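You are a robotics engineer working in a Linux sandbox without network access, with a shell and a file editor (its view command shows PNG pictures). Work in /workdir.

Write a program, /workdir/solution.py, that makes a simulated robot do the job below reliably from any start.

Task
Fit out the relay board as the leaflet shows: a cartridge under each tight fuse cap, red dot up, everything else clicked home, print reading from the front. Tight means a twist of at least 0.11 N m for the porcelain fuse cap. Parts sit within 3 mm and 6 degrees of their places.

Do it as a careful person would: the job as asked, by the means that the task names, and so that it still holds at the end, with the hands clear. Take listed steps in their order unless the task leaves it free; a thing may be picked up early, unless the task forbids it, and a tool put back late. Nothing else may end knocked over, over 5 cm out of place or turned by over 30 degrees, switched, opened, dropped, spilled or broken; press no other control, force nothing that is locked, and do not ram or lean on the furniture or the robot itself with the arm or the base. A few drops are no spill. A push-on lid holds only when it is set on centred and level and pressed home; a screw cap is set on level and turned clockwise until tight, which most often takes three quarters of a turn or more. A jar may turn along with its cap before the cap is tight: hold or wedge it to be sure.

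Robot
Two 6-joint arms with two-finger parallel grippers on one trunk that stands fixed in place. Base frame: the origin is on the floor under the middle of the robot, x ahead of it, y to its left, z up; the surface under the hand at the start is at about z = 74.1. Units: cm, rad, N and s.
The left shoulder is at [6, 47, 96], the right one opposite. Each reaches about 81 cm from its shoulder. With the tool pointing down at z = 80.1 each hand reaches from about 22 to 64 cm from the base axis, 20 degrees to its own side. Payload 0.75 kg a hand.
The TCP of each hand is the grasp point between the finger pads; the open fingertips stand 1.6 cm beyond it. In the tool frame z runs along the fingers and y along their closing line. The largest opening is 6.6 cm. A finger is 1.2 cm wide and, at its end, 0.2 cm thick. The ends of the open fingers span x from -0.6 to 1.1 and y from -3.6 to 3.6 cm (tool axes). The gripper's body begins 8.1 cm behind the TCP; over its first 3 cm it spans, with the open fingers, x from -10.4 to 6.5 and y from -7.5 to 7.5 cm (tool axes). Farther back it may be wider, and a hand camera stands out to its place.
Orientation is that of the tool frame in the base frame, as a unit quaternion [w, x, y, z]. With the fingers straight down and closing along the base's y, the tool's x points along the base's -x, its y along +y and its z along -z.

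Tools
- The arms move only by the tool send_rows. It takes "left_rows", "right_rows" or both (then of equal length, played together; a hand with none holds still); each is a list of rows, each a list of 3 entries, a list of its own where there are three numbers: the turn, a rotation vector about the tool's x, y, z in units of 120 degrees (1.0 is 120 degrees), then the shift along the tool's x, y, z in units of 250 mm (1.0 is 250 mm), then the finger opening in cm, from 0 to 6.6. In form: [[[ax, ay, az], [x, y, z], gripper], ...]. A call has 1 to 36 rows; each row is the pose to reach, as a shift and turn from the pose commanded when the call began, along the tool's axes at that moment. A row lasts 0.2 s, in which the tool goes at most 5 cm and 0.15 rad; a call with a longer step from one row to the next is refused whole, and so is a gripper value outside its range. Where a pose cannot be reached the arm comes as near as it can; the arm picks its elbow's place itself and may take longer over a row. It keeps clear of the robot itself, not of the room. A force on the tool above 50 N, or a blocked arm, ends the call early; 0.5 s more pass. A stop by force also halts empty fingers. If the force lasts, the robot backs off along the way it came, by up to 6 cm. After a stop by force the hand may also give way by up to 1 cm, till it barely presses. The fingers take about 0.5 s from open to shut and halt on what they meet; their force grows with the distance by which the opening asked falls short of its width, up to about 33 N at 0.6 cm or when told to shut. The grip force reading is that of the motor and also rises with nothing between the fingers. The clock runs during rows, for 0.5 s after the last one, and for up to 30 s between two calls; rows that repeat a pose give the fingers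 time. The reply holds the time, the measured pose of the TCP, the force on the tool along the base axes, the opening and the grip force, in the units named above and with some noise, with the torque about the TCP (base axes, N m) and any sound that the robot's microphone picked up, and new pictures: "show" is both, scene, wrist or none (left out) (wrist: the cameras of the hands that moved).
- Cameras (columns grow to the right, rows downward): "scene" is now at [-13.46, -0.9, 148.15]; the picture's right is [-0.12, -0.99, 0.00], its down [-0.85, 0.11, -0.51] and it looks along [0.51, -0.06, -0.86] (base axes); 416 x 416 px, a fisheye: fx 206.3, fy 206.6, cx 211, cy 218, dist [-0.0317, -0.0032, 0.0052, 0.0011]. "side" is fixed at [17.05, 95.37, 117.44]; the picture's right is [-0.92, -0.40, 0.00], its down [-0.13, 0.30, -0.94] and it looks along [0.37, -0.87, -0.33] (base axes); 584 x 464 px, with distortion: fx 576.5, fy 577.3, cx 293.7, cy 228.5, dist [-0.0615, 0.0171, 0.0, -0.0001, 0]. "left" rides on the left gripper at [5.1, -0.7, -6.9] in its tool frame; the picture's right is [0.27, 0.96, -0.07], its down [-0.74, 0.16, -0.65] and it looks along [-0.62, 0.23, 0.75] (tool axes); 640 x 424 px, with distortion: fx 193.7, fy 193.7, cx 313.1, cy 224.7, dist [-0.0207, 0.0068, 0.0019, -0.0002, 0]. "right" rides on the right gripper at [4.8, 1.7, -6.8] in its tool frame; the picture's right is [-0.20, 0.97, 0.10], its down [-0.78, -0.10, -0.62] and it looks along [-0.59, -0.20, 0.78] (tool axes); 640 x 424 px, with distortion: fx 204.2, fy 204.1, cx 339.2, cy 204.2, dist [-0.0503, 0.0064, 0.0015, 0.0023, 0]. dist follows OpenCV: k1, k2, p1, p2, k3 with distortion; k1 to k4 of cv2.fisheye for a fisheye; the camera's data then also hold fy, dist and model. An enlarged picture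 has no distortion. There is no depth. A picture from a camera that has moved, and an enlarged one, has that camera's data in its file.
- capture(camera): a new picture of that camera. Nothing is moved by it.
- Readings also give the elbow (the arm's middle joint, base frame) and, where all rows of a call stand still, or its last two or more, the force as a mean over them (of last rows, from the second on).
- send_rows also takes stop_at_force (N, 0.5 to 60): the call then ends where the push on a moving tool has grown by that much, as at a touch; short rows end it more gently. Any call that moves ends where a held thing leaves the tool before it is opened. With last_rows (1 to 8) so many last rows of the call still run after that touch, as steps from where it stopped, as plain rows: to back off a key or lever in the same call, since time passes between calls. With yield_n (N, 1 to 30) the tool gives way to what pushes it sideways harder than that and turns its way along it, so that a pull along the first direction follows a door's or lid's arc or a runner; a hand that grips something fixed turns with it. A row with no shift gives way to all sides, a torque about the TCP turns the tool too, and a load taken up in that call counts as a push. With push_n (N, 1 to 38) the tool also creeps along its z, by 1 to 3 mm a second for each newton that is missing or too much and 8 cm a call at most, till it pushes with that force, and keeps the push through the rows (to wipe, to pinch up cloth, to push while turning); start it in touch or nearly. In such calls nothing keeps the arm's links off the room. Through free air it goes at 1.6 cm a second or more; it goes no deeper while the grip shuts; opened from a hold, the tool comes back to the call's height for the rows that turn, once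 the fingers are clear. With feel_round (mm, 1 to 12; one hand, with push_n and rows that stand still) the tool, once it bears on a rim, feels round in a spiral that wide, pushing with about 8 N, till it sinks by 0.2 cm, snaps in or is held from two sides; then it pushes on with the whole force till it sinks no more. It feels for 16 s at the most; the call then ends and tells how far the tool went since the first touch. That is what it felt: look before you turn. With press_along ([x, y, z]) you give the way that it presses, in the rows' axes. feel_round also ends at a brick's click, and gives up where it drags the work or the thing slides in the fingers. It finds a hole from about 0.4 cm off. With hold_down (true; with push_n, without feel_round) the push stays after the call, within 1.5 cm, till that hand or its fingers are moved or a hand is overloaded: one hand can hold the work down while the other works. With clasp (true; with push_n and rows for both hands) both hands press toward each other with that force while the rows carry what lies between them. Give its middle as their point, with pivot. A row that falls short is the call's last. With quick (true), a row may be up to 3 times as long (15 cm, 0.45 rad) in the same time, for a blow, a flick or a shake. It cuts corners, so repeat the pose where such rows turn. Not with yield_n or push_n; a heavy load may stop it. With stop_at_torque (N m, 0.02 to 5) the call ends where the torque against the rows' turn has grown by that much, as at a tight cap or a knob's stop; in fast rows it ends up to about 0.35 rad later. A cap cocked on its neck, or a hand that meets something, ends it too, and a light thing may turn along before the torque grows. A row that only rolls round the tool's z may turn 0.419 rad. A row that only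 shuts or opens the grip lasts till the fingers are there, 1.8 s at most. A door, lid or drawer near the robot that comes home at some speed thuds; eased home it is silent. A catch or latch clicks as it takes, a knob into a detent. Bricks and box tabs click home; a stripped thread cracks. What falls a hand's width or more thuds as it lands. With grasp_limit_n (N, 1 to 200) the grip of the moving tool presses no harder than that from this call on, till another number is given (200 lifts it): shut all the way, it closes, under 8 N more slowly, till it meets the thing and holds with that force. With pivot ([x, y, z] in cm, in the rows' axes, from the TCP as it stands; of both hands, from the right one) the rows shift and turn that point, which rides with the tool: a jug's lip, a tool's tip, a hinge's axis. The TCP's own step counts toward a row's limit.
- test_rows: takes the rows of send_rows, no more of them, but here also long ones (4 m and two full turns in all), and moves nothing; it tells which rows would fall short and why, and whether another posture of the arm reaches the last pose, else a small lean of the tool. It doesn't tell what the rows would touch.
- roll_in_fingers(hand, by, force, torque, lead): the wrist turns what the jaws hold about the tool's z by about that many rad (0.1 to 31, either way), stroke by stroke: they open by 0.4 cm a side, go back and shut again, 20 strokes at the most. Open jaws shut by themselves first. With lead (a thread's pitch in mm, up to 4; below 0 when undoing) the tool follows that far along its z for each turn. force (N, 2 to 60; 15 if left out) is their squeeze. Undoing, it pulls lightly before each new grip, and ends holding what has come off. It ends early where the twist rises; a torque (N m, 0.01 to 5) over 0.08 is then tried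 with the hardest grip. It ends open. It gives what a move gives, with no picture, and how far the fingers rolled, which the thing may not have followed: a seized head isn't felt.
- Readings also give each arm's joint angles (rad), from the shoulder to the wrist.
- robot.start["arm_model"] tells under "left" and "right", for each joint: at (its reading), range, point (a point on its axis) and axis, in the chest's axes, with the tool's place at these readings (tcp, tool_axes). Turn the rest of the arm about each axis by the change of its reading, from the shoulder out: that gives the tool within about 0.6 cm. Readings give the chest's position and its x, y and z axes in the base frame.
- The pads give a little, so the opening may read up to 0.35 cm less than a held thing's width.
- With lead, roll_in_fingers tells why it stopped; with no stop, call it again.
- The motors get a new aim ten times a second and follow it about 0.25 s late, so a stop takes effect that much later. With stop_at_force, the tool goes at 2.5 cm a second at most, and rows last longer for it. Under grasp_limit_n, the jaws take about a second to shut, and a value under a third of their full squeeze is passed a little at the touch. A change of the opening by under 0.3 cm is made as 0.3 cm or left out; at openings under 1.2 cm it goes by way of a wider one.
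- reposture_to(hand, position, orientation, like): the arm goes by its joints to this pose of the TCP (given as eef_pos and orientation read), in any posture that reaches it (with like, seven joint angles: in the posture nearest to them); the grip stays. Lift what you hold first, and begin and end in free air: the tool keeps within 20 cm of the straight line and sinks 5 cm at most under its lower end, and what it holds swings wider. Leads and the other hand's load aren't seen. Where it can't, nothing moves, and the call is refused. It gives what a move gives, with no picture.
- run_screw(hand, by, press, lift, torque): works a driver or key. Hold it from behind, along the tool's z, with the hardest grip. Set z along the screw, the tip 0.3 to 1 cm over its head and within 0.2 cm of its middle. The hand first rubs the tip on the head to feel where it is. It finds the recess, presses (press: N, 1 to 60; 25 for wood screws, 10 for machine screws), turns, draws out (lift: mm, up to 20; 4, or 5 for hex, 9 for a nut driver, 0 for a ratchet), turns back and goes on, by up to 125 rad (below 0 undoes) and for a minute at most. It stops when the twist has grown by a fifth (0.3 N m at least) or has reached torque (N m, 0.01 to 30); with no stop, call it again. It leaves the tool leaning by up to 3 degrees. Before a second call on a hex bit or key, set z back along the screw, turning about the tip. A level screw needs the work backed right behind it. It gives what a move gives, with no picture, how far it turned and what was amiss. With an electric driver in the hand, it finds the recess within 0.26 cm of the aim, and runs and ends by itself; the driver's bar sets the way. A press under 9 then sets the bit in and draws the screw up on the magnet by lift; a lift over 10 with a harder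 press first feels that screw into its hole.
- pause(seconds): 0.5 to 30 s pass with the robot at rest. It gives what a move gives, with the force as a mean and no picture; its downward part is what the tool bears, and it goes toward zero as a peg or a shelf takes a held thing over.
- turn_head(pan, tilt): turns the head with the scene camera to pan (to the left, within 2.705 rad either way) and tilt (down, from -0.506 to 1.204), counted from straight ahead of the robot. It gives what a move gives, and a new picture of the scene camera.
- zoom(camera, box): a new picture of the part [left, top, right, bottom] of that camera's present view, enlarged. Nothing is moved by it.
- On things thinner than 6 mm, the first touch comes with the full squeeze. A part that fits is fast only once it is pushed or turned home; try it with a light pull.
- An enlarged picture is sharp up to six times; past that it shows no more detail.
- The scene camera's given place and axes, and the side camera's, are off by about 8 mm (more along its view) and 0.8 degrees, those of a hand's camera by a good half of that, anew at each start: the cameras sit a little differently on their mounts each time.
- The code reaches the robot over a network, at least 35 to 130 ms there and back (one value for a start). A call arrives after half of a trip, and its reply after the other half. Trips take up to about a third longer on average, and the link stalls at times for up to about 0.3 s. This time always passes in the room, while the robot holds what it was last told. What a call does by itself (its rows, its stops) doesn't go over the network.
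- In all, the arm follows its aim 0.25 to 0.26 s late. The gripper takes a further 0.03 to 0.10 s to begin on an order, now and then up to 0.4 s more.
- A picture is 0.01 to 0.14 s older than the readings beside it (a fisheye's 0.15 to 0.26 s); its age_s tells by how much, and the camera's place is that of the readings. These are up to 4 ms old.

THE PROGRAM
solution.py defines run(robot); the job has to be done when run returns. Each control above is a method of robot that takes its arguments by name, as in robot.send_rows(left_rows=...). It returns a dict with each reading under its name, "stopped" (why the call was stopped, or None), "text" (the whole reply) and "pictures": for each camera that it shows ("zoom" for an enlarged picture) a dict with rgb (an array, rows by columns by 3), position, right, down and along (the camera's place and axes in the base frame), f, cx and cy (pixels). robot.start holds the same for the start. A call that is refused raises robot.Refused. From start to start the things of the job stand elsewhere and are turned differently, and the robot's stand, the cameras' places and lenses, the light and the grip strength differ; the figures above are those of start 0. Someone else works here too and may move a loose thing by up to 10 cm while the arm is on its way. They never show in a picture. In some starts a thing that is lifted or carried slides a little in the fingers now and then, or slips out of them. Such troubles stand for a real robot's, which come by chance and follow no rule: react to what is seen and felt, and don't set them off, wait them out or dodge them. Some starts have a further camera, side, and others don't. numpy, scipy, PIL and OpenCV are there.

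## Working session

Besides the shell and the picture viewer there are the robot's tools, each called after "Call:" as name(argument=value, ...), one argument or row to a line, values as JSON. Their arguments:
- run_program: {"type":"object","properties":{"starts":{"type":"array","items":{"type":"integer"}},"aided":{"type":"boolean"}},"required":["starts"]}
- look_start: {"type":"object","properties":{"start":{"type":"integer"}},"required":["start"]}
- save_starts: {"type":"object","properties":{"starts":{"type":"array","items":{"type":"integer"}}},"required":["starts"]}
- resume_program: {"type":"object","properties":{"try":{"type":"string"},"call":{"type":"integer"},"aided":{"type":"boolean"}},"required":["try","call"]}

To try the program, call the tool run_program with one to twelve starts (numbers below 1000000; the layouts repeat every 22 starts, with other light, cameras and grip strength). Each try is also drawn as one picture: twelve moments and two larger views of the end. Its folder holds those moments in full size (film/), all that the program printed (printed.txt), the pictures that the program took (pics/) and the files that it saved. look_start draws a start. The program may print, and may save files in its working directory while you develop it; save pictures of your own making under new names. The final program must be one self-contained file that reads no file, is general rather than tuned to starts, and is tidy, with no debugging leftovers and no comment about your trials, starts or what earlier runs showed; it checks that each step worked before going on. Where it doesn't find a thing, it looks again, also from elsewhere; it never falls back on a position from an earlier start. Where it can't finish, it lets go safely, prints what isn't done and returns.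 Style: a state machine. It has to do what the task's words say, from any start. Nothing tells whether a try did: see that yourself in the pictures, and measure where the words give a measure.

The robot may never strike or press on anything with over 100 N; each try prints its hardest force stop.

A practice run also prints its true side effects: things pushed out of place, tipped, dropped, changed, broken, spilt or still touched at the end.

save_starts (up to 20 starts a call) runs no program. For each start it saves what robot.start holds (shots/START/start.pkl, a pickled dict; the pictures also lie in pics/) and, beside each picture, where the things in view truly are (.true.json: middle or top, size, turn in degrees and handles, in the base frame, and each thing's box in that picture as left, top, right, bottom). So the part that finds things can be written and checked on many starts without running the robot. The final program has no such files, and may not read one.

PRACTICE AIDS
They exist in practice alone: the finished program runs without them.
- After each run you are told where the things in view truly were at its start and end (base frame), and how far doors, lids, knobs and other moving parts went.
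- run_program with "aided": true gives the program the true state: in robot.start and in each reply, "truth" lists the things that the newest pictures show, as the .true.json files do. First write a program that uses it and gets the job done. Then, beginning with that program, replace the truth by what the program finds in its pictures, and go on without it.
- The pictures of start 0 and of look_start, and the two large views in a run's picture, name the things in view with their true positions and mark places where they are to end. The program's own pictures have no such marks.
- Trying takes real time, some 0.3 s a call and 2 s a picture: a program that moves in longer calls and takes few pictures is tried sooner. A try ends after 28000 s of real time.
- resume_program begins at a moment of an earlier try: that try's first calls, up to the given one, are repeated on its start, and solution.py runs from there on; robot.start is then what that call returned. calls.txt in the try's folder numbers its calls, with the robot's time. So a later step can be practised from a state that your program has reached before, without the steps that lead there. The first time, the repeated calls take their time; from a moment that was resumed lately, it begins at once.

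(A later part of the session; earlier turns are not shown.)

View /workdir/tmp/m.png

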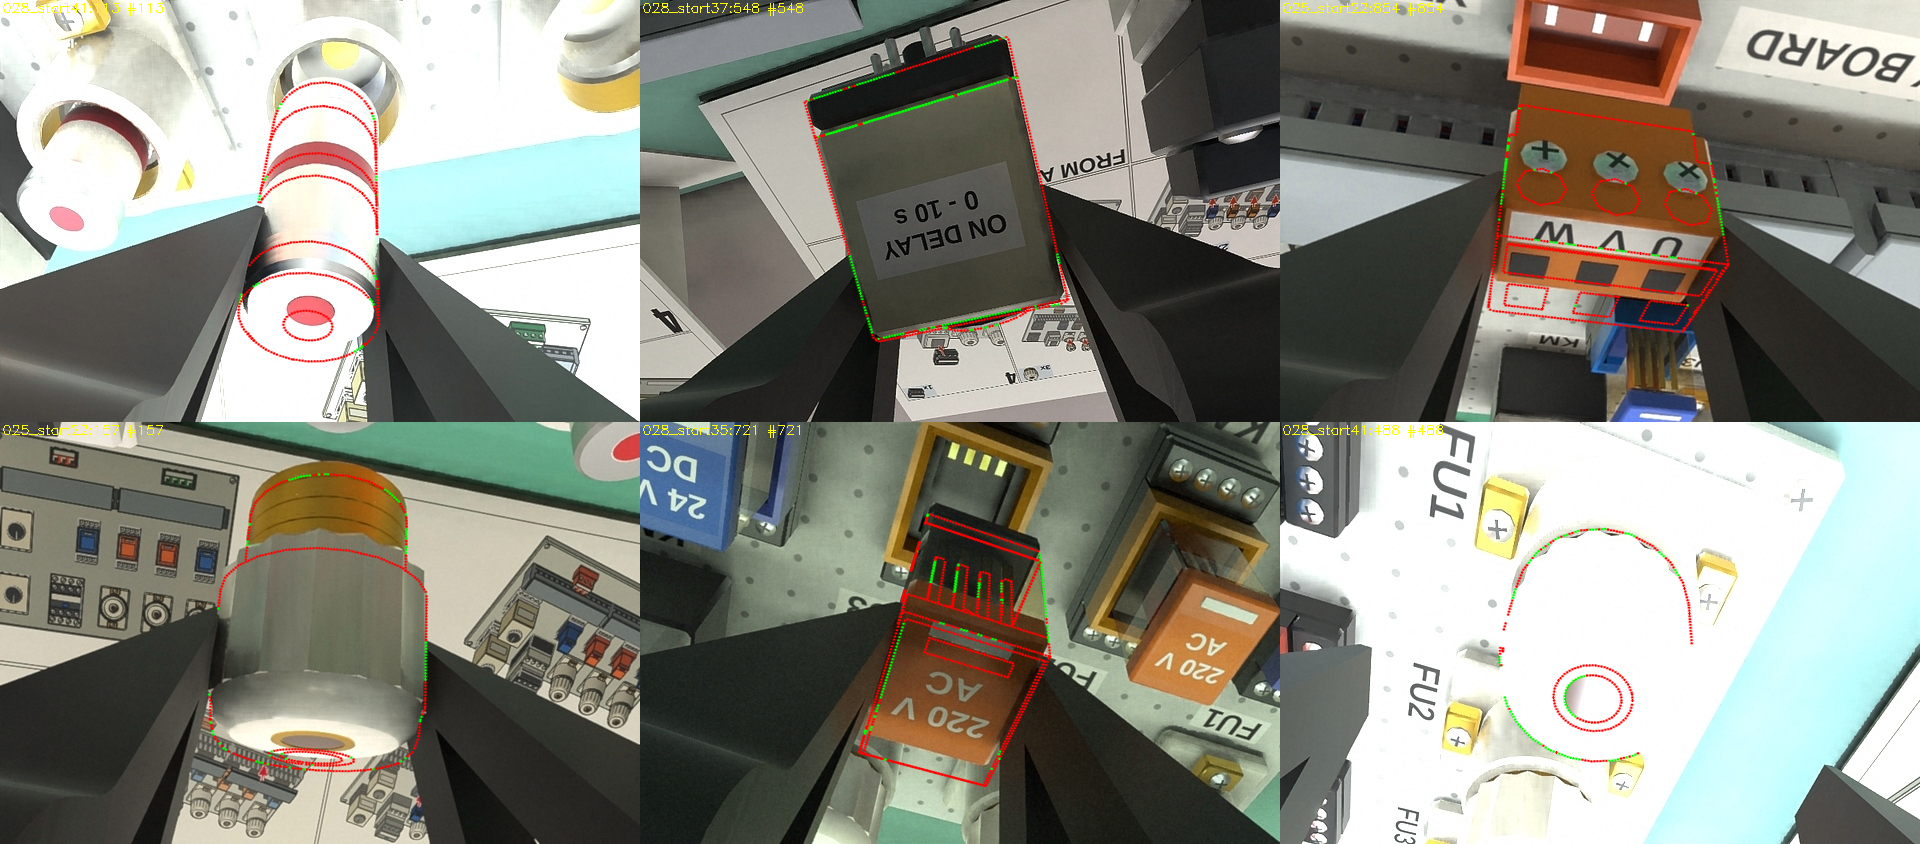

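```bash
cd /workdir && dev/lg.sh 028_start37 845 930 150; echo .....; dev/lg.sh 028_start38 917 985 150; echo ....; dev/lg.sh 028_start41 742 770 250
```

```text
#847 inspect duct cover fit right cost 7.77 tilt 25 [ 53.59 -18.13]
 seen 1.78 [0.5 -0.4 -0.0 -0.0 0.0 0.0] lean 0
#849 take
#856 carry
 hold [-0.0 0.2 0.5 0.0 0.5 -0.3] 0.80 0.82 w 2.89 2.94
#858 align
 bring 2.08 at 1.96 [0.46 1.03] F [-3.3 -2.9 0.3]
 hold [0.0 -0.2 -0.1 -0.0 -0.0 0.0] 0.68 0.67 w 2.89 2.94
 board [0.7 -0.2 -0.8 0.0 0.1 0.0] 0.69
#873 insert
#875 press
 push 8 h 0.20 [ 0.15 0.37 0.2 0.08 0.19 -0.2 ] F [ 0.86 1.81 13.75]
 push 15 h 0.19 [ 0.04 0.54 0.04 0.33 0.21 -0.29] F [-1.76 -0.42 18.75]
 push 22 h 0.18 [-0.08 0.64 0.1 0.32 0.25 -0.31] F [ 4.44 6.57 28.41]
 push 29 h 0.17 [-0.28 0.58 0.14 0.15 0.44 -0.43] F [ 1.16 2.47 37.93]
 push 35 h 0.12 [-0.44 0.57 0.5 0.12 0.56 -0.53] F [ 1.43 3.32 46.38]
 push 0 h 0.17 [-0.12 0.03 -0.54 0.34 -0.01 -0.45] F [-3.96 -4.86 8.51]
#881 align
 bring 2.08 at 1.95 [1.02 0.51] F [ 5.3 6.4 -1.7]
 hold [-0.0 -0.4 0.4 0.0 -0.1 -0.2] 0.60 0.64 w 2.89 2.94
 board [0.6 0.1 -0.4 0.1 0.0 -0.1] 0.65
#894 insert
#896 press
 push 8 h 0.19 [-0.51 0.11 0.34 -0.11 0.37 -0.57] F [-0.04 1.53 13.5 ]
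 push 15 h 0.18 [-0.6 0.21 0.09 -0.12 0.61 -0.6 ] F [ 6.25 8.69 18.66]
 push 22 h 0.17 [-0.51 0.68 0.06 0.09 0.41 -0.51] F [ 1.64 4.05 22.87]
 push 29 h 0.16 [-0.72 0.63 0.12 -0.02 0.67 -0.62] F [ 7.54 9.83 33.63]
 push 35 h 0.14 [-1.11 0.61 0.21 -0.09 0.84 -0.75] F [ 6.44 8.42 45.65]
 push 0 h 0.16 [-0.45 0.14 -0.21 -0.03 0.48 -0.62] F [ 0.35 -0.18 8.54]
#902 align
 bring 2.08 at 1.81 [1.16 0.76] F [-4.6 -4.2 1. ]
 hold [-0.0 -0.3 -0.3 -0.0 0.2 0.1] 0.64 0.75 w 2.89 2.94
 board [1.2 -0.2 -0.9 -0.0 -0.2 -0.1] 0.67
#918 insert
#920 press
 push 8 h 0.21 [-0.77 0.9 0.32 -0.04 0.58 -0.59] F [ 2.99 4.02 13.16]
 push 15 h 0.21 [-0.84 1.11 -0.02 0.04 0.7 -0.74] F [ 2.73 3.62 20.42]
 push 22 h 0.21 [-0.87 1.31 0. 0.05 0.73 -0.82] F [ 1.54 2.58 25.08]
 push 29 h 0.20 [-0.99 1.42 0.09 0.08 0.77 -0.84] F [ 5.66 6.53 34.65]
 push 35 h 0.18 [-1.15 1.19 0.21 -0.01 0.94 -0.85] F [ 5.65 6.87 45.29]
 push 0 h 0.24 [-0.29 0.92 -0.58 0.04 0.38 -0.55] F [-1.81 -2.41 3.37]
#926 align
#926 put_aside
#926 carry
 hold [3.1 0.7 -0.4 -0.4 -0.1 -0.4] 0.61 0.92 w 2.89 2.94
#928 set_down
 bring 0.80 at 0.89 [ 0.44 -0.27] F [0.4 0.8 1.8]
 hold [-0.0 0.1 0.1 -0.1 0.1 0.0] 0.92 0.91 w 2.89 2.94
 push 1 h -0.00 [ 0.21 -1.8 -0.11 -0.22 0.19 -0.21] F [1.17 3.99 7.32]
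.....
#917 inspect orange terminal block fit left cost 3.58 tilt 25 [30.66 34.86]
 seen 1.67 [2.4 -0.8 0.0 -0.0 -0.0 0.1] lean 0
#920 take
#929 carry
 hold [-0.1 0.1 0.2 -0.1 0.0 0.1] 0.85 0.84 w 1.56 1.66
#932 align
 bring 1.63 at 1.60 [ 0.96 -0.01] F [-0.1 -0.4 1.3]
 hold [0.1 -0.4 -0.1 -0.0 -0.1 0.0] 0.80 0.81 w 1.56 1.66
 board [-0.3 -0.8 -0.6 -0.1 -0.1 0.0] 0.70
#948 insert
#949 press
 push 8 h 0.04 [ 0.38 -0.44 2.1 -0.04 -0.09 -0.16] F [ 1.37 -2.62 9.82]
 push 15 h 0.03 [ 0.32 -0.44 0.12 0.2 -0.13 -0.02] F [ 4.09 -4.99 18.88]
 push 22 h 0.03 [ 0.23 -0.43 -0. 0.21 -0.17 -0.13] F [ 3.49 -4.64 24.09]
 #953 send_rows: heard: snap
 push 29 h 0.01 [ 0.12 -0.41 0.2 0.23 -0.13 -0.16] F [ 6.32 -7.17 35.37]
 push 35 h 0.01 [ 0.02 -0.41 -0. 0.24 -0.12 -0.17] F [ 6.04 -7.89 41.73]
 #955 send_rows: heard: pop
 push 0 h 0.09 [ 0.42 -0.22 -0.79 0.22 -0.14 0.03] F [-1.52 1.84 5.72]
#955 align
 bring 1.63 at 1.48 [ 0.56 -0.16] F [-2.9 2.7 0.5]
 hold [0.2 0.0 0.0 0.0 0.2 -0.0] 0.79 0.81 w 1.56 1.66
 board [-0.3 -0.6 -0.4 -0.2 -0.2 0.0] 0.66
#962 insert
#963 press
 push 8 h 0.04 [ 0.66 -0.34 2.48 -0.12 -0.15 0.13] F [ 4.47 -5.54 10.34]
 push 15 h 0.03 [ 0.54 -0.41 0.1 -0.04 -0.1 0.23] F [ 3.21 -5.13 16.87]
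 push 22 h 0.02 [ 0.5 -0.32 0.11 0.16 -0.19 0.14] F [ 4.25 -5.44 26.59]
 push 29 h 0.02 [ 0.36 -0.29 -0.01 0.19 -0.09 0.22] F [ 2.94 -3.22 35.33]
 push 35 h 0.01 [ 0.26 -0.29 0.1 0.19 -0.08 0.21] F [ 3.69 -4.8 41.52]
 push 0 h 0.04 [ 0.85 -0.4 -0.32 -0.22 -0.13 0.01] F [-2.51 3.11 3.04]
#969 align
 bring 1.63 at 1.54 [ 0.78 -0.17] F [ 0.9 -1.3 -2.2]
 hold [-0.2 0.3 -0.4 -0.0 0.0 -0.0] 0.80 0.81 w 1.56 1.66
 board [-0.5 -0.6 -0.6 -0.1 -0.1 0.0] 0.69
#975 insert
#976 press
 push 8 h 0.01 [ 0.5 -0.46 4.04 -0. -0.23 -0.01] F [ 4.57 -6.48 5.89]
 push 15 h 0.00 [ 0.27 -0.34 0.09 0.06 -0.16 -0.06] F [ 1.86 -1.96 17.99]
 push 22 h -0.01 [ 0.16 -0.44 0.1 0.05 -0.14 -0.02] F [ 3.14 -3.62 26.68]
 push 29 h -0.02 [ 0.03 -0.3 0.1 0.31 -0.01 -0.01] F [ 5.79 -5.85 38.11]
 push 35 h -0.01 [ 0.15 -0.39 -0.1 0.29 -0.07 -0. ] F [ 5.03 -6.32 37.31]
 push 0 h 0.01 [ 0.46 -0.42 -0.2 0.07 -0.12 -0.08] F [ 0.35 -1.34 2.78]
#982 align
#982 put_aside
#982 carry
 hold [0.2 -0.2 -0.3 0.1 -0.4 0.0] 0.85 0.85 w 1.56 1.66
#984 set_down
 bring 0.80 at 0.86 [-0.09 0.07] F [ 0.5 -0.5 1.3]
 hold [0.2 0.2 -0.2 0.0 -0.2 -0.0] 0.82 0.82 w 1.56 1.66
 push 1 h -0.14 [ 0.94 -0.14 1.94 0.21 -0.23 -0.09] F [-0.55 0.62 0.74]
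....
#742 inspect timer fit right cost 8.45 tilt 60 [ 40.12 -26.26]
 seen 1.33 [1.4 4.8 0.0 -0.0 -0.1 -179.7] lean 0
#745 inspect timer fit right cost 8.82 tilt 55 [ 40.43 -26.5 ]
SETBACK a pose is out of reach
#745 recover
#747 survey
 missing [('fuse cap', 1)]
#758 inspect timer fit right cost 8.40 tilt 60 [ 40.03 -26.21]
 seen 1.45 [1.5 3.6 0.0 0.0 -0.0 0.9] lean 0
#760 take
#768 carry
 #769 send_rows: stopped in row 10 (right hand): the held thing left the tool; the commanded pose is now the measured one
SETBACK stopped in row 10 (right hand): the held thing left the tool; the commanded pose is now the measured one
#769 recover
```

```bash
cd /workdir && grep -c "pop" runs/02[5-8]*/log.txt | grep -v ":0"; grep -h "heard" runs/02[5-8]*/log.txt | sed 's/.*heard: //' | sort | uniq -c; cat > tmp/g4.py <<'E'
"""margin between right and flipped pose in inspect views"""
import sys,glob,re;sys.path.insert(0,'dev')
from lib import *
S=module('h');rows=[]
runs=sorted(os.path.basename(p) for p in glob.glob('runs/028_*'))+['025_start22','025_start26','025_start29','025_start30']
for run in runs[int(sys.argv[1])::2]:
    L=open(f'runs/{run}/log.txt').read();st=[(int(n),s) for n,s in re.findall(r'#(\d+) t\d+ r\d+ (\w+)',L)]
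    take={n for n,s in st if s=='take'};ver={st[i+1][0] for i,(n,s) in enumerate(st[:-1]) if s=='verify'}
    for d in snaps(run,S):
        if not hasattr(d,'view') or d.cur is None or not(d.n in take or d.n in ver): continue
        b=bench_of(d,S);p=b.parts[d.cur];sh=p.kind.shape;o=[(S.fingers_shape(d.width),d.tool),*b.scene(p)];v=d.get()
        if p.kind.sides>1 or p.has_fallen: continue
        sc=[S.confirm([v],sh,p.place@S.turn(z=a),o,.4)[0] for a in(0,np.pi)]
        rows.append((run,d.n,'insp' if d.n in take else 'ver',p.kind.name,*sc))
pickle.dump(rows,open(f'tmp/g4_{sys.argv[1]}.pkl','wb'))
E
(python tmp/g4.py 0 & python tmp/g4.py 1; wait); python - <<'E'
import pickle,numpy as np
R=sum((pickle.load(open(f'/workdir/tmp/g4_{i}.pkl','rb')) for i in(0,1)),[])
for t in('insp','ver'):
  for k in sorted({r[3] for r in R}):
    X=sorted([r for r in R if r[3]==k and r[2]==t],key=lambda r:r[4]-r[5]);print(t,k,len(X),np.percentile([r[4]-r[5] for r in X],[0,10,50]).round(2),[(r[0][-2:],r[1],round(r[4],2),round(r[5],2)) for r in X[:2]].__repr__().replace('np.float64',''))
E
```

```text
runs/025_start28/log.txt:1
runs/026_start33/log.txt:1
runs/028_start38/log.txt:1
      3 pop
    285 snap
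     20 thud
      1 thud | stopped in row 9 (right hand): the held thing left the tool; the commanded pose is now the measured one
insp blue relay 34 [0.17 0.19 0.24] [('29', 602, (1.4), (1.23)), ('30', 645, (1.52), (1.34))]
insp contact block 29 [0.14 0.2  0.4 ] [('26', 494, (1.56), (1.42)), ('29', 487, (1.43), (1.27))]
insp green terminal block 16 [0.63 1.12 1.31] [('41', 1414, (1.25), (0.61)), ('35', 844, (1.54), (0.42))]
insp orange relay 34 [0.11 0.14 0.18] [('41', 1004, (1.49), (1.38)), ('38', 713, (1.59), (1.48))]
insp orange terminal block 18 [0.56 0.8  1.04] [('41', 1458, (1.49), (0.93)), ('42', 896, (1.72), (0.95))]
insp timer 41 [0.01 0.06 0.16] [('43', 571, (1.34), (1.33)), ('37', 540, (1.58), (1.54))]
ver blue relay 32 [0.09 0.19 0.26] [('41', 954, (1.39), (1.3)), ('38', 711, (1.5), (1.37))]
ver contact block 16 [0.03 0.06 0.23] [('29', 517, (1.44), (1.41)), ('41', 742, (1.22), (1.17))]
ver green terminal block 16 [0.91 0.92 1.15] [('39', 862, (1.53), (0.62)), ('29', 884, (1.6), (0.69))]
ver orange relay 32 [0.13 0.18 0.24] [('41', 1102, (1.12), (0.99)), ('35', 742, (1.53), (1.36))]
ver orange terminal block 16 [0.81 0.95 1.03] [('42', 923, (1.66), (0.85)), ('38', 1013, (1.67), (0.73))]
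ver timer 32 [0.   0.08 0.17] [('45', 488, (1.39), (1.39)), ('36', 490, (1.67), (1.65))]
```

```bash
cd /workdir && python tmp/v1.py 3 028_start43:571 028_start37:540 028_start41:745 028_start45:488 028_start36:490 028_start41:760; grep -n "def timer_shape" -A16 src/c_models.py
```

```text
028_start43:571 0.9793462622264734 [640 422]
028_start37:540 0.9528825921474053 [640 422]
028_start41:745 1.039942331793466 [640 422]
028_start45:488 1.058723144287398 [640 422]
028_start36:490 1.0007444749980643 [640 422]
028_start41:760 1.039942331793466 [640 422]
118:def timer_shape():
119-    shape = Shape()
120-    depth, base, top, dial = _(4.958), _(1.902), _(6.108), _(1.14)
121-    shape.box(_(3.963), _(4.963), _(1.213), base, BLACK)
122-    shape.box(_(3.961), depth, base, top, CREAM, bevel=0.08)
123-    shape.loft([disc(dial, top), disc(dial, _(6.688))], SLATE, (0, _(0.2)))
124-    shape.loft([disc(_(0.186), top + 0.01, 8)], RED, (_(-1.436), _(2.054)))
125-    return shape
126-
127-
128-def contact_block_shape():
129-    shape = Shape()
130-    deck, top = _(2.432), _(3.608)
131-    recess, skirt, waist, foot = (_(2.6), _(2.7)), (_(4.2), _(4.3)), _(0.8), _(0.02)
132-    shape.loft([rect(*recess, 0.75), rect(*recess, foot), rect(*skirt, foot), rect(*skirt, waist)], SLATE)
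133-    shape.box(_(4.369), _(4.498), waist, deck, SLATE, bevel=0.08)
134-    shape.box(_(4.382), _(1.926), deck, top, SLATE, bevel=0.08)
```

View /workdir/tmp/m.png

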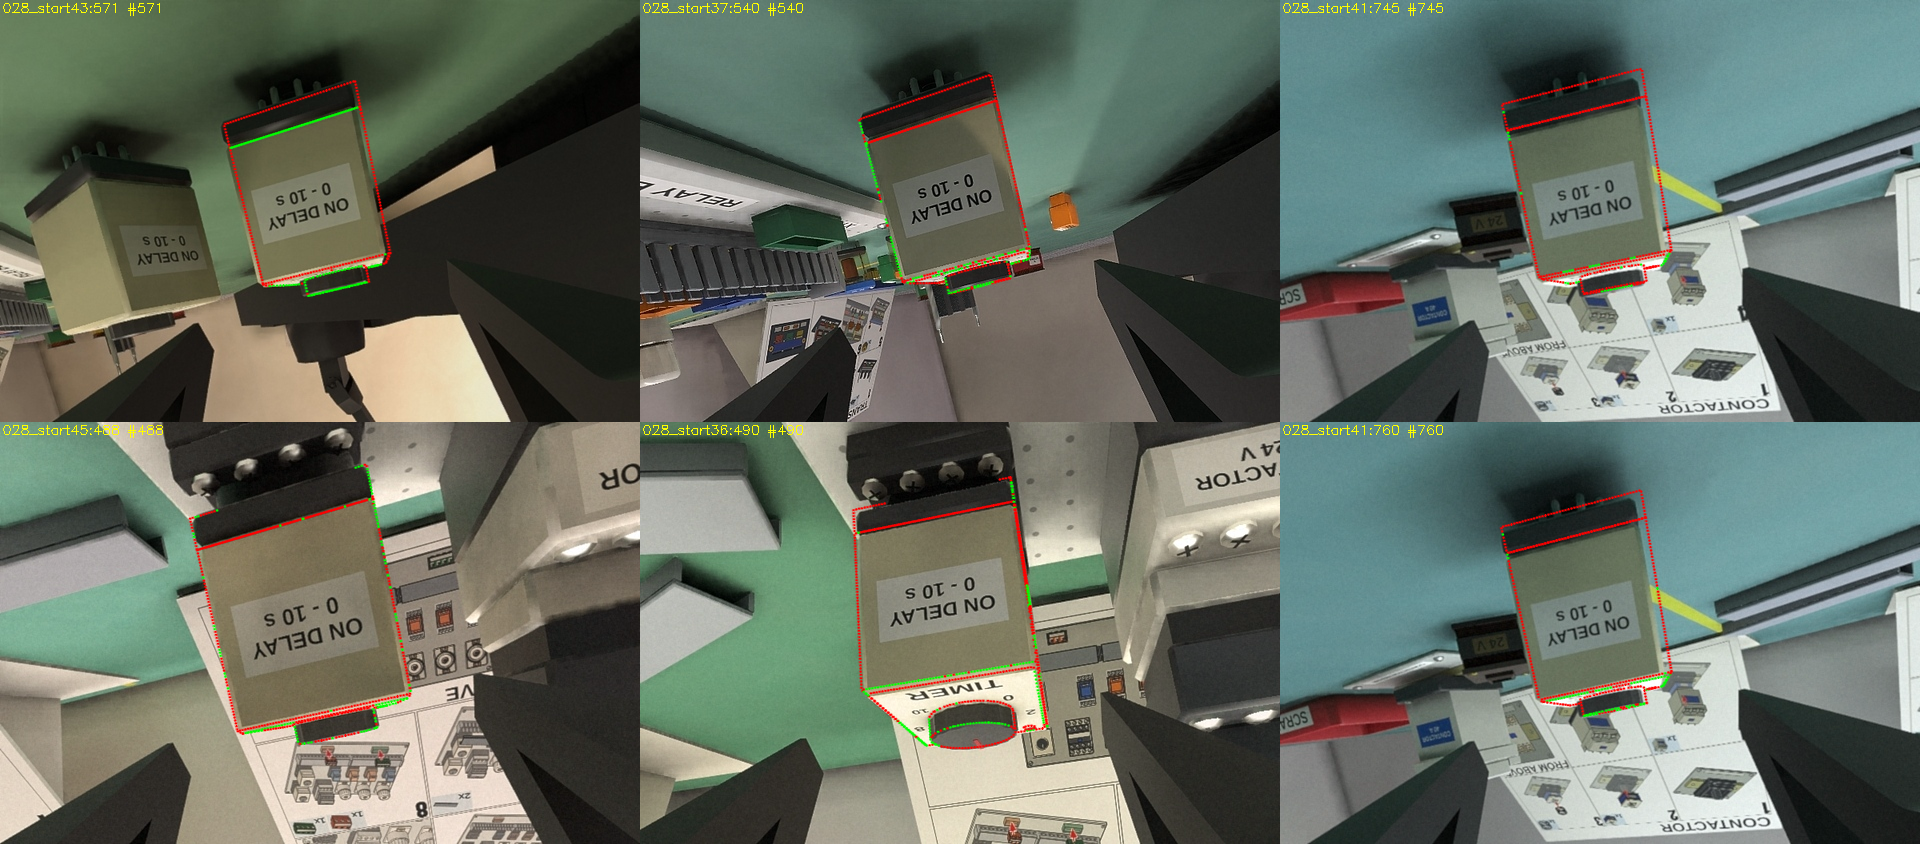

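```bash
cd /workdir && cat src/b_shapes.py | sed -n 1,75p; sed -n 100,150p src/c_models.py; cat > tmp/g5.py <<'E'
"""mean texture of box faces from stored views"""
import sys,glob,re;sys.path.insert(0,'dev')
from lib import *
S=module('h');acc={}
D={'timer':(3.96,4.96,6.11,6.11),'contact block':(4.37,4.5,3.61,3.61)}
for run in sorted(os.path.basename(p) for p in glob.glob('runs/028_*')):
    L=open(f'runs/{run}/log.txt').read();take={int(n) for n in re.findall(r'#(\d+) t\d+ r\d+ take',L)}
    for d in snaps(run,S):
        if not hasattr(d,'view') or d.cur is None or d.n not in take: continue
        b=bench_of(d,S);p=b.parts[d.cur]
        if p.kind.name not in D: continue
        v=d.get();sc,P=S.confirm([v],p.kind.shape,p.place,[(S.fingers_shape(d.width),d.tool)],.4);w,dd,h,_=D[p.kind.name]
        u,t=np.meshgrid(np.arange(-3,3,.02),np.arange(7,0,-.02));o=np.ones_like(u)
        for name,G,n in(('front',(u,-dd/2*o,t),(0,-1,0)),('back',(-u,dd/2*o,t),(0,1,0)),('right',(w/2*o,u,t),(1,0,0)),('left',(-w/2*o,-u,t),(-1,0,0)),('top',(u,t-3.5,h*o),(0,0,1))):
            G=S.apply(P,np.stack(G,-1)*d.scale);c=S.unit(v.camera[:3,3]-G.mean((0,1)))@P[:3,:3]@n
            if c>0.4: acc.setdefault((p.kind.name,name),[]).append(S.sample(v.rgb,v.pixels(G))/v.exposure)
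ims=[]
for k in D:
    for f in('front','back','right','left','top'):
        im=np.median(acc[k,f],0).clip(0,255).astype(np.uint8) if (k,f) in acc else np.zeros((350,300,3),np.uint8);im=im.copy();im[::50,::5]=im[::5,::50]=(255,0,0);cv2.putText(im,f+str(len(acc.get((k,f),()))),(2,12),0,.45,(255,255,0));ims.append(im)
mont(ims,5)
E
python tmp/g5.py
```

```text
# --------------------------------------------------------------------------- shapes

def rect(width, depth, z):
    return np.array([[-1, -1, 0], [1, -1, 0], [1, 1, 0], [-1, 1, 0]]) * [width / 2, depth / 2, 0] + [0, 0, z]


def disc(radius, z, corners=24):
    angle = np.arange(corners) * 2 * np.pi / corners
    radius = radius / (1 - (np.pi / corners) ** 2 / 3)
    return np.c_[radius * np.cos(angle), radius * np.sin(angle), np.full(corners, z)]


def lattice(low, high, step):
    """Points all over the faces of a box."""
    ticks = [np.linspace(a, b, int((b - a) / step) + 2) for a, b in zip(low, high)]
    points = np.stack(np.meshgrid(*ticks), -1).reshape(-1, 3)
    return points[(np.isclose(points, low) | np.isclose(points, high)).any(1)]


class Shape:
    """A thing's looks: flat coloured faces and the edges between them. Its `solids` are what is in the way."""

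    def __init__(self):
        self.points, self.faces, self.colours, self.solids = [], [], [], []

    def loft(self, rings, colours, at=(0, 0)):
        """Skins a stack of rings and closes its ends; `at` is an x, y offset or a pose."""
        place = at if np.ndim(at) == 2 else shift(*at)
        colours = np.broadcast_to(colours, (len(rings), 3))
        first, count = len(self.points), len(rings[0])
        self.points += list(apply(place, np.concatenate(rings)))
        for level, colour in enumerate(colours[:-1]):
            low = first + level * count
            for i in range(count):
                j = (i + 1) % count
                self.faces.append([low + i, low + j, low + count + j, low + count + i])
                self.colours.append(colour)
        self.faces.append(list(range(len(self.points) - count, len(self.points))))
        self.colours.append(colours[-1])
        if len(rings) > 1:
            self.faces.append(list(range(first, first + count))[::-1])
            self.colours.append(colours[0])
        low, high = np.min(self.points[first:], 0), np.max(self.points[first:], 0)
        if (high - low > (1.2, 1.2, 0.3)).all():
            self.solid(low, high, count > 4)

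    def solid(self, low, high, is_round=False):
        """Adds a block: its middle, its half sizes and the radius of its upright edges."""
        half = np.subtract(high, low) / 2
        self.solids.append(np.r_[low + half, half, half[0] * is_round])

    def box(self, width, depth, low, high, colour, at=(0, 0), bevel=0.0):
        rings = [rect(width, depth, low), rect(width, depth, high - bevel)]
        if bevel:
            rings.append(rect(width - 2 * bevel, depth - 2 * bevel, high))
        self.loft(rings, colour, at)

    def hull(self, size=1.0):
        return self.middle + size * (lattice(self.low, self.high, 1.2) - self.middle)

    def level(self, place):
        """The base's axes at the shape's middle, in the shape's own axes."""
        return inv(place) @ pose(apply(place, self.middle))

    def turned(self, place, x=0.0, y=0.0, z=0.0):
        """A pose of the shape, turned about the base's axes through its middle."""
        return place @ self.level(place) @ turn(x, y, z) @ inv(self.level(place))

    def finish(self, scale=1.0):
        self.points, self.solids = np.array(self.points) * scale, np.array(self.solids) * scale
        self.low, self.high = self.points.min(0), self.points.max(0)
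        self.middle = np.array([0, 0, (self.low[2] + self.high[2]) / 2])
        self.radius = norm(self.points - self.middle, axis=1).max()
    return shape


def relay_shape(colour):
    shape = Shape()
    width, depth, base, lid, top = _(2.091), _(2.69), _(1.074), _(3.565), _(4.096)
    shape.box(_(2.076), _(2.674), _(0.671), base, BLACK)
    shape.box(width, depth, lid, top, colour, bevel=0.06)
    shape.box(width, depth, lid, base, SMOKE)  # The case is clear: turned inside out, it shows what is in it.
    shape.loft([disc(_(0.54), z, 12) for z in (_(1.34), _(3.05))], COPPER, (0, _(0.4)))
    for i in range(4):
        shape.box(_(0.17), _(0.05), base, _(3.15), (215, 180, 90), ((i - 1.5) * _(0.41), _(-0.78)))
    for side in (-1, 1):
        shape.box(1.4, 0.24, 0, 0.67, STEEL, (0, side * 0.72))
    shape.loft([rect(_(1.211), _(0.25), top + 0.01)], WHITE, (0, _(-0.987)))
    return shape


def timer_shape():
    shape = Shape()
    depth, base, top, dial = _(4.958), _(1.902), _(6.108), _(1.14)
    shape.box(_(3.963), _(4.963), _(1.213), base, BLACK)
    shape.box(_(3.961), depth, base, top, CREAM, bevel=0.08)
    shape.loft([disc(dial, top), disc(dial, _(6.688))], SLATE, (0, _(0.2)))
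    shape.loft([disc(_(0.186), top + 0.01, 8)], RED, (_(-1.436), _(2.054)))
    return shape


def contact_block_shape():
    shape = Shape()
    deck, top = _(2.432), _(3.608)
    recess, skirt, waist, foot = (_(2.6), _(2.7)), (_(4.2), _(4.3)), _(0.8), _(0.02)
    shape.loft([rect(*recess, 0.75), rect(*recess, foot), rect(*skirt, foot), rect(*skirt, waist)], SLATE)
    shape.box(_(4.369), _(4.498), waist, deck, SLATE, bevel=0.08)
    shape.box(_(4.382), _(1.926), deck, top, SLATE, bevel=0.08)
    add_screws(shape, (0, 0), _(1.09), _(1.81), deck + _(-0.014), _(0.235))
    shape.loft([rect(_(4.004), _(0.906), top + 0.01)], WHITE, (0, _(-0.431)))
    shape.loft([rect(_(0.781), _(0.487), top + _(0.061))], (100, 135, 220), (0, _(0.573)))
    return shape


def terminal_shape(poles, colour):
    shape = Shape()
    length, waist, top = poles * _(1.005), _(1.066), _(3.001)
    shape.box(length - _(0.189), _(1.304), _(0.095), waist, colour)
    shape.box(length + _(0.023), _(1.775), waist, top, colour, bevel=0.06)
    shape.loft([rect(length - _(0.255), _(0.614), top + 0.01)], WHITE, (0, _(-0.508)))
    for i in range(poles):
        x = (i - (poles - 1) / 2) * _(1.015)
        shape.loft([rect(_(0.557), _(0.558), top + 0.01)], BLACK, (x, _(0.34)))
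        shape.loft([disc(_(0.317), 0, 8)], STEEL, pose((x, _(-0.994), _(2.107)), (np.pi / 2, 0, 0)))
```

View /workdir/tmp/m.png

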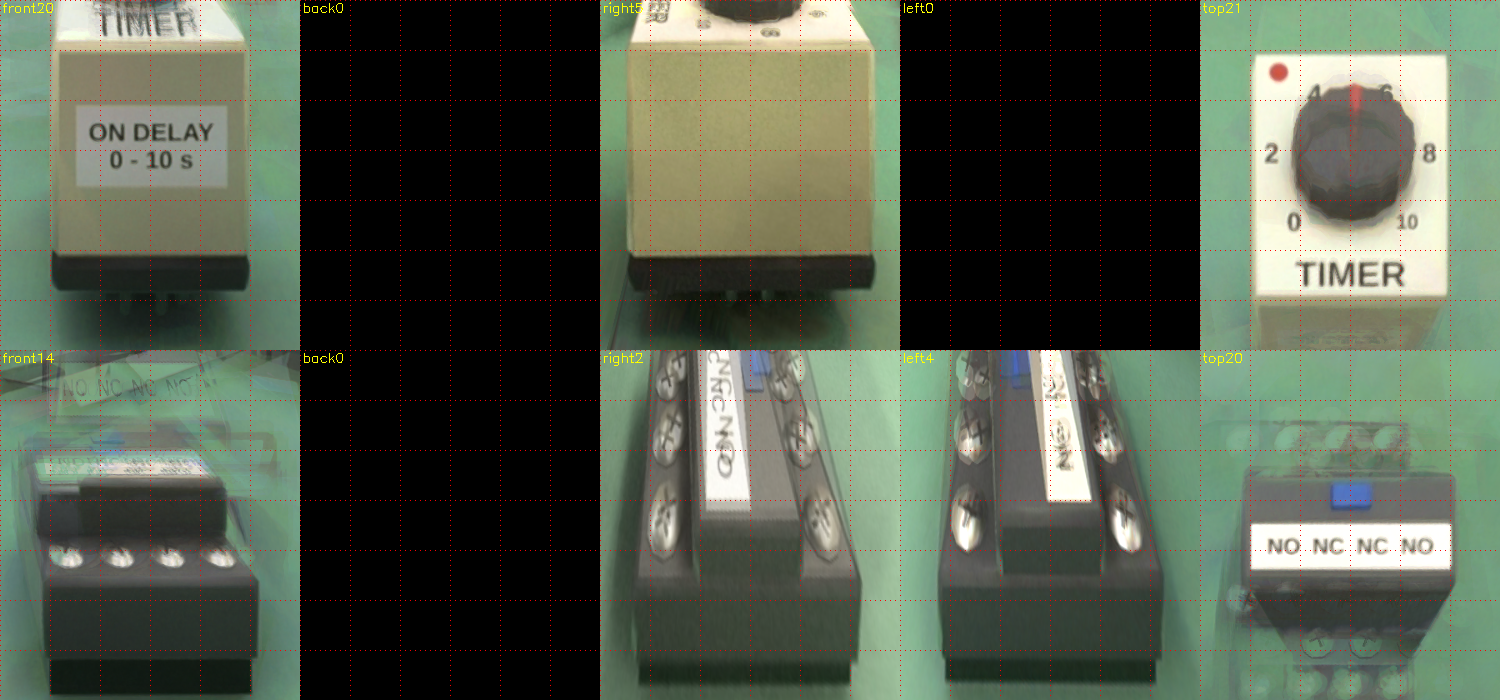

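```bash
cd /workdir && sed -n 75,92p src/b_shapes.py
```

```text
        self.radius = norm(self.points - self.middle, axis=1).max()
        self.colours = np.array(self.colours, np.float32)
        self.anchors = np.array([face[0] for face in self.faces])
        a, b, c = (self.points[[face[k * len(face) // 3] for face in self.faces]] for k in range(3))
        self.normals = unit(np.cross(b - a, c - a))
        sides = {}
        for index, face in enumerate(self.faces):
            for edge in zip(face, face[1:] + face[:1]):
                sides.setdefault(tuple(sorted(edge)), []).append(index)
        self.edges = np.array(list(sides))
        self.sides = np.array([(pair[0], pair[-1]) for pair in sides.values()])
        left, right = self.sides.T
        self.marked = ((left == right) | ((self.normals[left] * self.normals[right]).sum(1) < 0.85)
                       | (self.colours[left] != self.colours[right]).any(1))
        self.corners = np.concatenate(self.faces)
        self.starts = np.cumsum([0] + [len(face) for face in self.faces[:-1]])
        return self
```

```bash
cd /workdir && python - <<'E'
import sys;sys.path.insert(0,'dev')
from ed import *
ed('c','''    shape.loft([disc(_(0.186), top + 0.01, 8)], RED, (_(-1.436), _(2.054)))
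''','''    shape.loft([disc(_(0.186), top + 0.01, 8)], RED, (_(-1.436), _(2.054)))
    shape.loft([rect(3.05, 1.62, 0.01)], WHITE, front := pose((0, -depth / 2, 4.09), (np.pi / 2, 0, 0)))
    shape.lettering(2.5, 0.33, front @ shift(0, 0.27, 0.02))
    shape.lettering(1.66, 0.33, front @ shift(0, -0.28, 0.02))
    shape.lettering(2.18, 0.5, shift(0, -1.99, top + 0.01))
''')
ed('b','''        self.points, self.faces, self.colours, self.solids = [], [], [], []
''','''        self.points, self.faces, self.colours, self.solids, self.ragged = [], [], [], [], []
''')
ed('b','''    def hull(self, size=1.0):''','''    def lettering(self, width, height, place):
        """A line of print: a grey patch without clear edges."""
        self.ragged.append(len(self.faces))
        self.loft([rect(width, height, 0)], (140, 140, 135), place)

    def hull(self, size=1.0):''')
ed('b','''                       | (self.colours[left] != self.colours[right]).any(1))''','''                       | (self.colours[left] != self.colours[right]).any(1)) & ~np.isin(left, self.ragged)''')
ed('d','(pixels[:, 1] > 50)','(pixels[:, 1] > max(0.45 * self.usual_mat[1], 50))')
ed('d','''        return (self.mat_colour.mean() / np.mean(MAT)) ** 0.8''','''        """How bright this picture shows things, judged by the mat."""
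        return np.clip((self.mat_colour.mean() / np.mean(MAT)) ** 0.8, 0.7, 1.5)''')
E
cat > tmp/g4s.py <<'E'
import pickle,numpy as np
R=sum((pickle.load(open(f'/workdir/tmp/g4_{i}.pkl','rb')) for i in(0,1)),[])
for t in('insp','ver'):
  for k in ('timer','contact block','orange relay'):
    X=sorted([r for r in R if r[3]==k and r[2]==t],key=lambda r:r[4]-r[5]);print(t,k,len(X),np.percentile([r[4]-r[5] for r in X],[0,10,50]).round(2),np.percentile([r[4] for r in X],[0,10,50]).round(2),[(r[0][-2:],r[1],round(r[4],2),round(r[5],2)) for r in X[:2]].__repr__().replace('np.float64',''))
E
(python tmp/g4.py 0 & python tmp/g4.py 1; wait); python tmp/g4s.py
```

```text
insp timer 41 [-0.    0.08  0.2 ] [1.41 1.52 1.69] [('43', 571, (1.41), (1.41)), ('37', 540, (1.57), (1.54))]
insp contact block 29 [0.14 0.2  0.38] [1.36 1.45 1.53] [('26', 494, (1.56), (1.42)), ('29', 487, (1.43), (1.27))]
insp orange relay 34 [0.06 0.13 0.18] [1.47 1.53 1.63] [('41', 1004, (1.48), (1.43)), ('38', 713, (1.59), (1.48))]
ver timer 32 [-0.02  0.09  0.2 ] [1.2  1.5  1.72] [('45', 488, (1.35), (1.37)), ('36', 490, (1.69), (1.65))]
ver contact block 16 [-0.1   0.06  0.22] [1.32 1.41 1.47] [('41', 742, (1.32), (1.41)), ('29', 517, (1.45), (1.41))]
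ver orange relay 32 [0.13 0.18 0.24] [1.12 1.47 1.58] [('41', 1102, (1.12), (0.99)), ('35', 707, (1.57), (1.41))]
```

```bash
cd /workdir && python - <<'E'
import sys;sys.path.insert(0,'dev')
from ed import *
ed('c','''base, top, CREAM, bevel=0.08)''','''base, top, [CREAM, CREAM, PORCELAIN], bevel=0.08)''')
ed('c','(225, 222, 195)','(222, 215, 170)')
E
grep -n CREAM src/*; cat > tmp/g6.py <<'E'
"""margin between right and flipped pose in the first survey"""
import sys,glob,re;sys.path.insert(0,'dev')
from lib import *
S=module('h');rows=[]
runs=sorted(os.path.basename(p) for p in glob.glob('runs/028_*')+glob.glob('runs/025_*'))
for run in runs[int(sys.argv[1])::2]:
    d=[d for d in snaps(run,S) if hasattr(d,'tiles')][0];b=bench_of(d,S);V=d.get()
    for p in b.parts:
        if p.kind.sides>1: continue
        v=S.best_view(V,p.middle)
        rows.append((run,d.n,'insp',p.kind.name,*[S.confirm([v],p.kind.shape,p.place@S.turn(z=a),b.scene(p),.3)[0] for a in(0,np.pi)]))
pickle.dump(rows,open(f'tmp/g4_{sys.argv[1]}.pkl','wb'))
E
(python tmp/g4.py 0 & python tmp/g4.py 1; wait); python tmp/g4s.py;(python tmp/g6.py 0 & python tmp/g6.py 1; wait); python tmp/g4s.py 2>/dev/null
```

```text
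src/c_models.py:7:WHITE, PORCELAIN, PLATE, CREAM = (240, 240, 235), (235, 235, 222), (200, 205, 202), (222, 215, 170)
src/c_models.py:122:    shape.box(_(3.961), depth, base, top, [CREAM, CREAM, PORCELAIN], bevel=0.08)
insp timer 41 [0.08 0.13 0.19] [1.47 1.54 1.7 ] [('43', 571, (1.54), (1.46)), ('39', 536, (1.67), (1.59))]
insp contact block 29 [0.14 0.2  0.38] [1.36 1.45 1.53] [('26', 494, (1.56), (1.42)), ('29', 487, (1.43), (1.27))]
insp orange relay 34 [0.06 0.13 0.18] [1.47 1.53 1.63] [('41', 1004, (1.48), (1.43)), ('38', 713, (1.59), (1.48))]
ver timer 32 [0.01 0.09 0.19] [1.37 1.48 1.72] [('43', 600, (1.48), (1.47)), ('45', 488, (1.43), (1.37))]
ver contact block 16 [-0.1   0.06  0.22] [1.32 1.41 1.47] [('41', 742, (1.32), (1.41)), ('29', 517, (1.45), (1.41))]
ver orange relay 32 [0.13 0.18 0.24] [1.12 1.47 1.58] [('41', 1102, (1.12), (0.99)), ('35', 707, (1.57), (1.41))]
insp timer 40 [0.17 0.2  0.25] [1.51 1.57 1.67] [('35', 52, (1.56), (1.39)), ('40', 52, (1.63), (1.45))]
insp contact block 20 [0.35 0.39 0.46] [1.44 1.49 1.55] [('23', 52, (1.44), (1.1)), ('29', 52, (1.5), (1.12))]
insp orange relay 40 [0.06 0.08 0.13] [1.4  1.46 1.53] [('37', 52, (1.46), (1.4)), ('43', 52, (1.46), (1.4))]
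```

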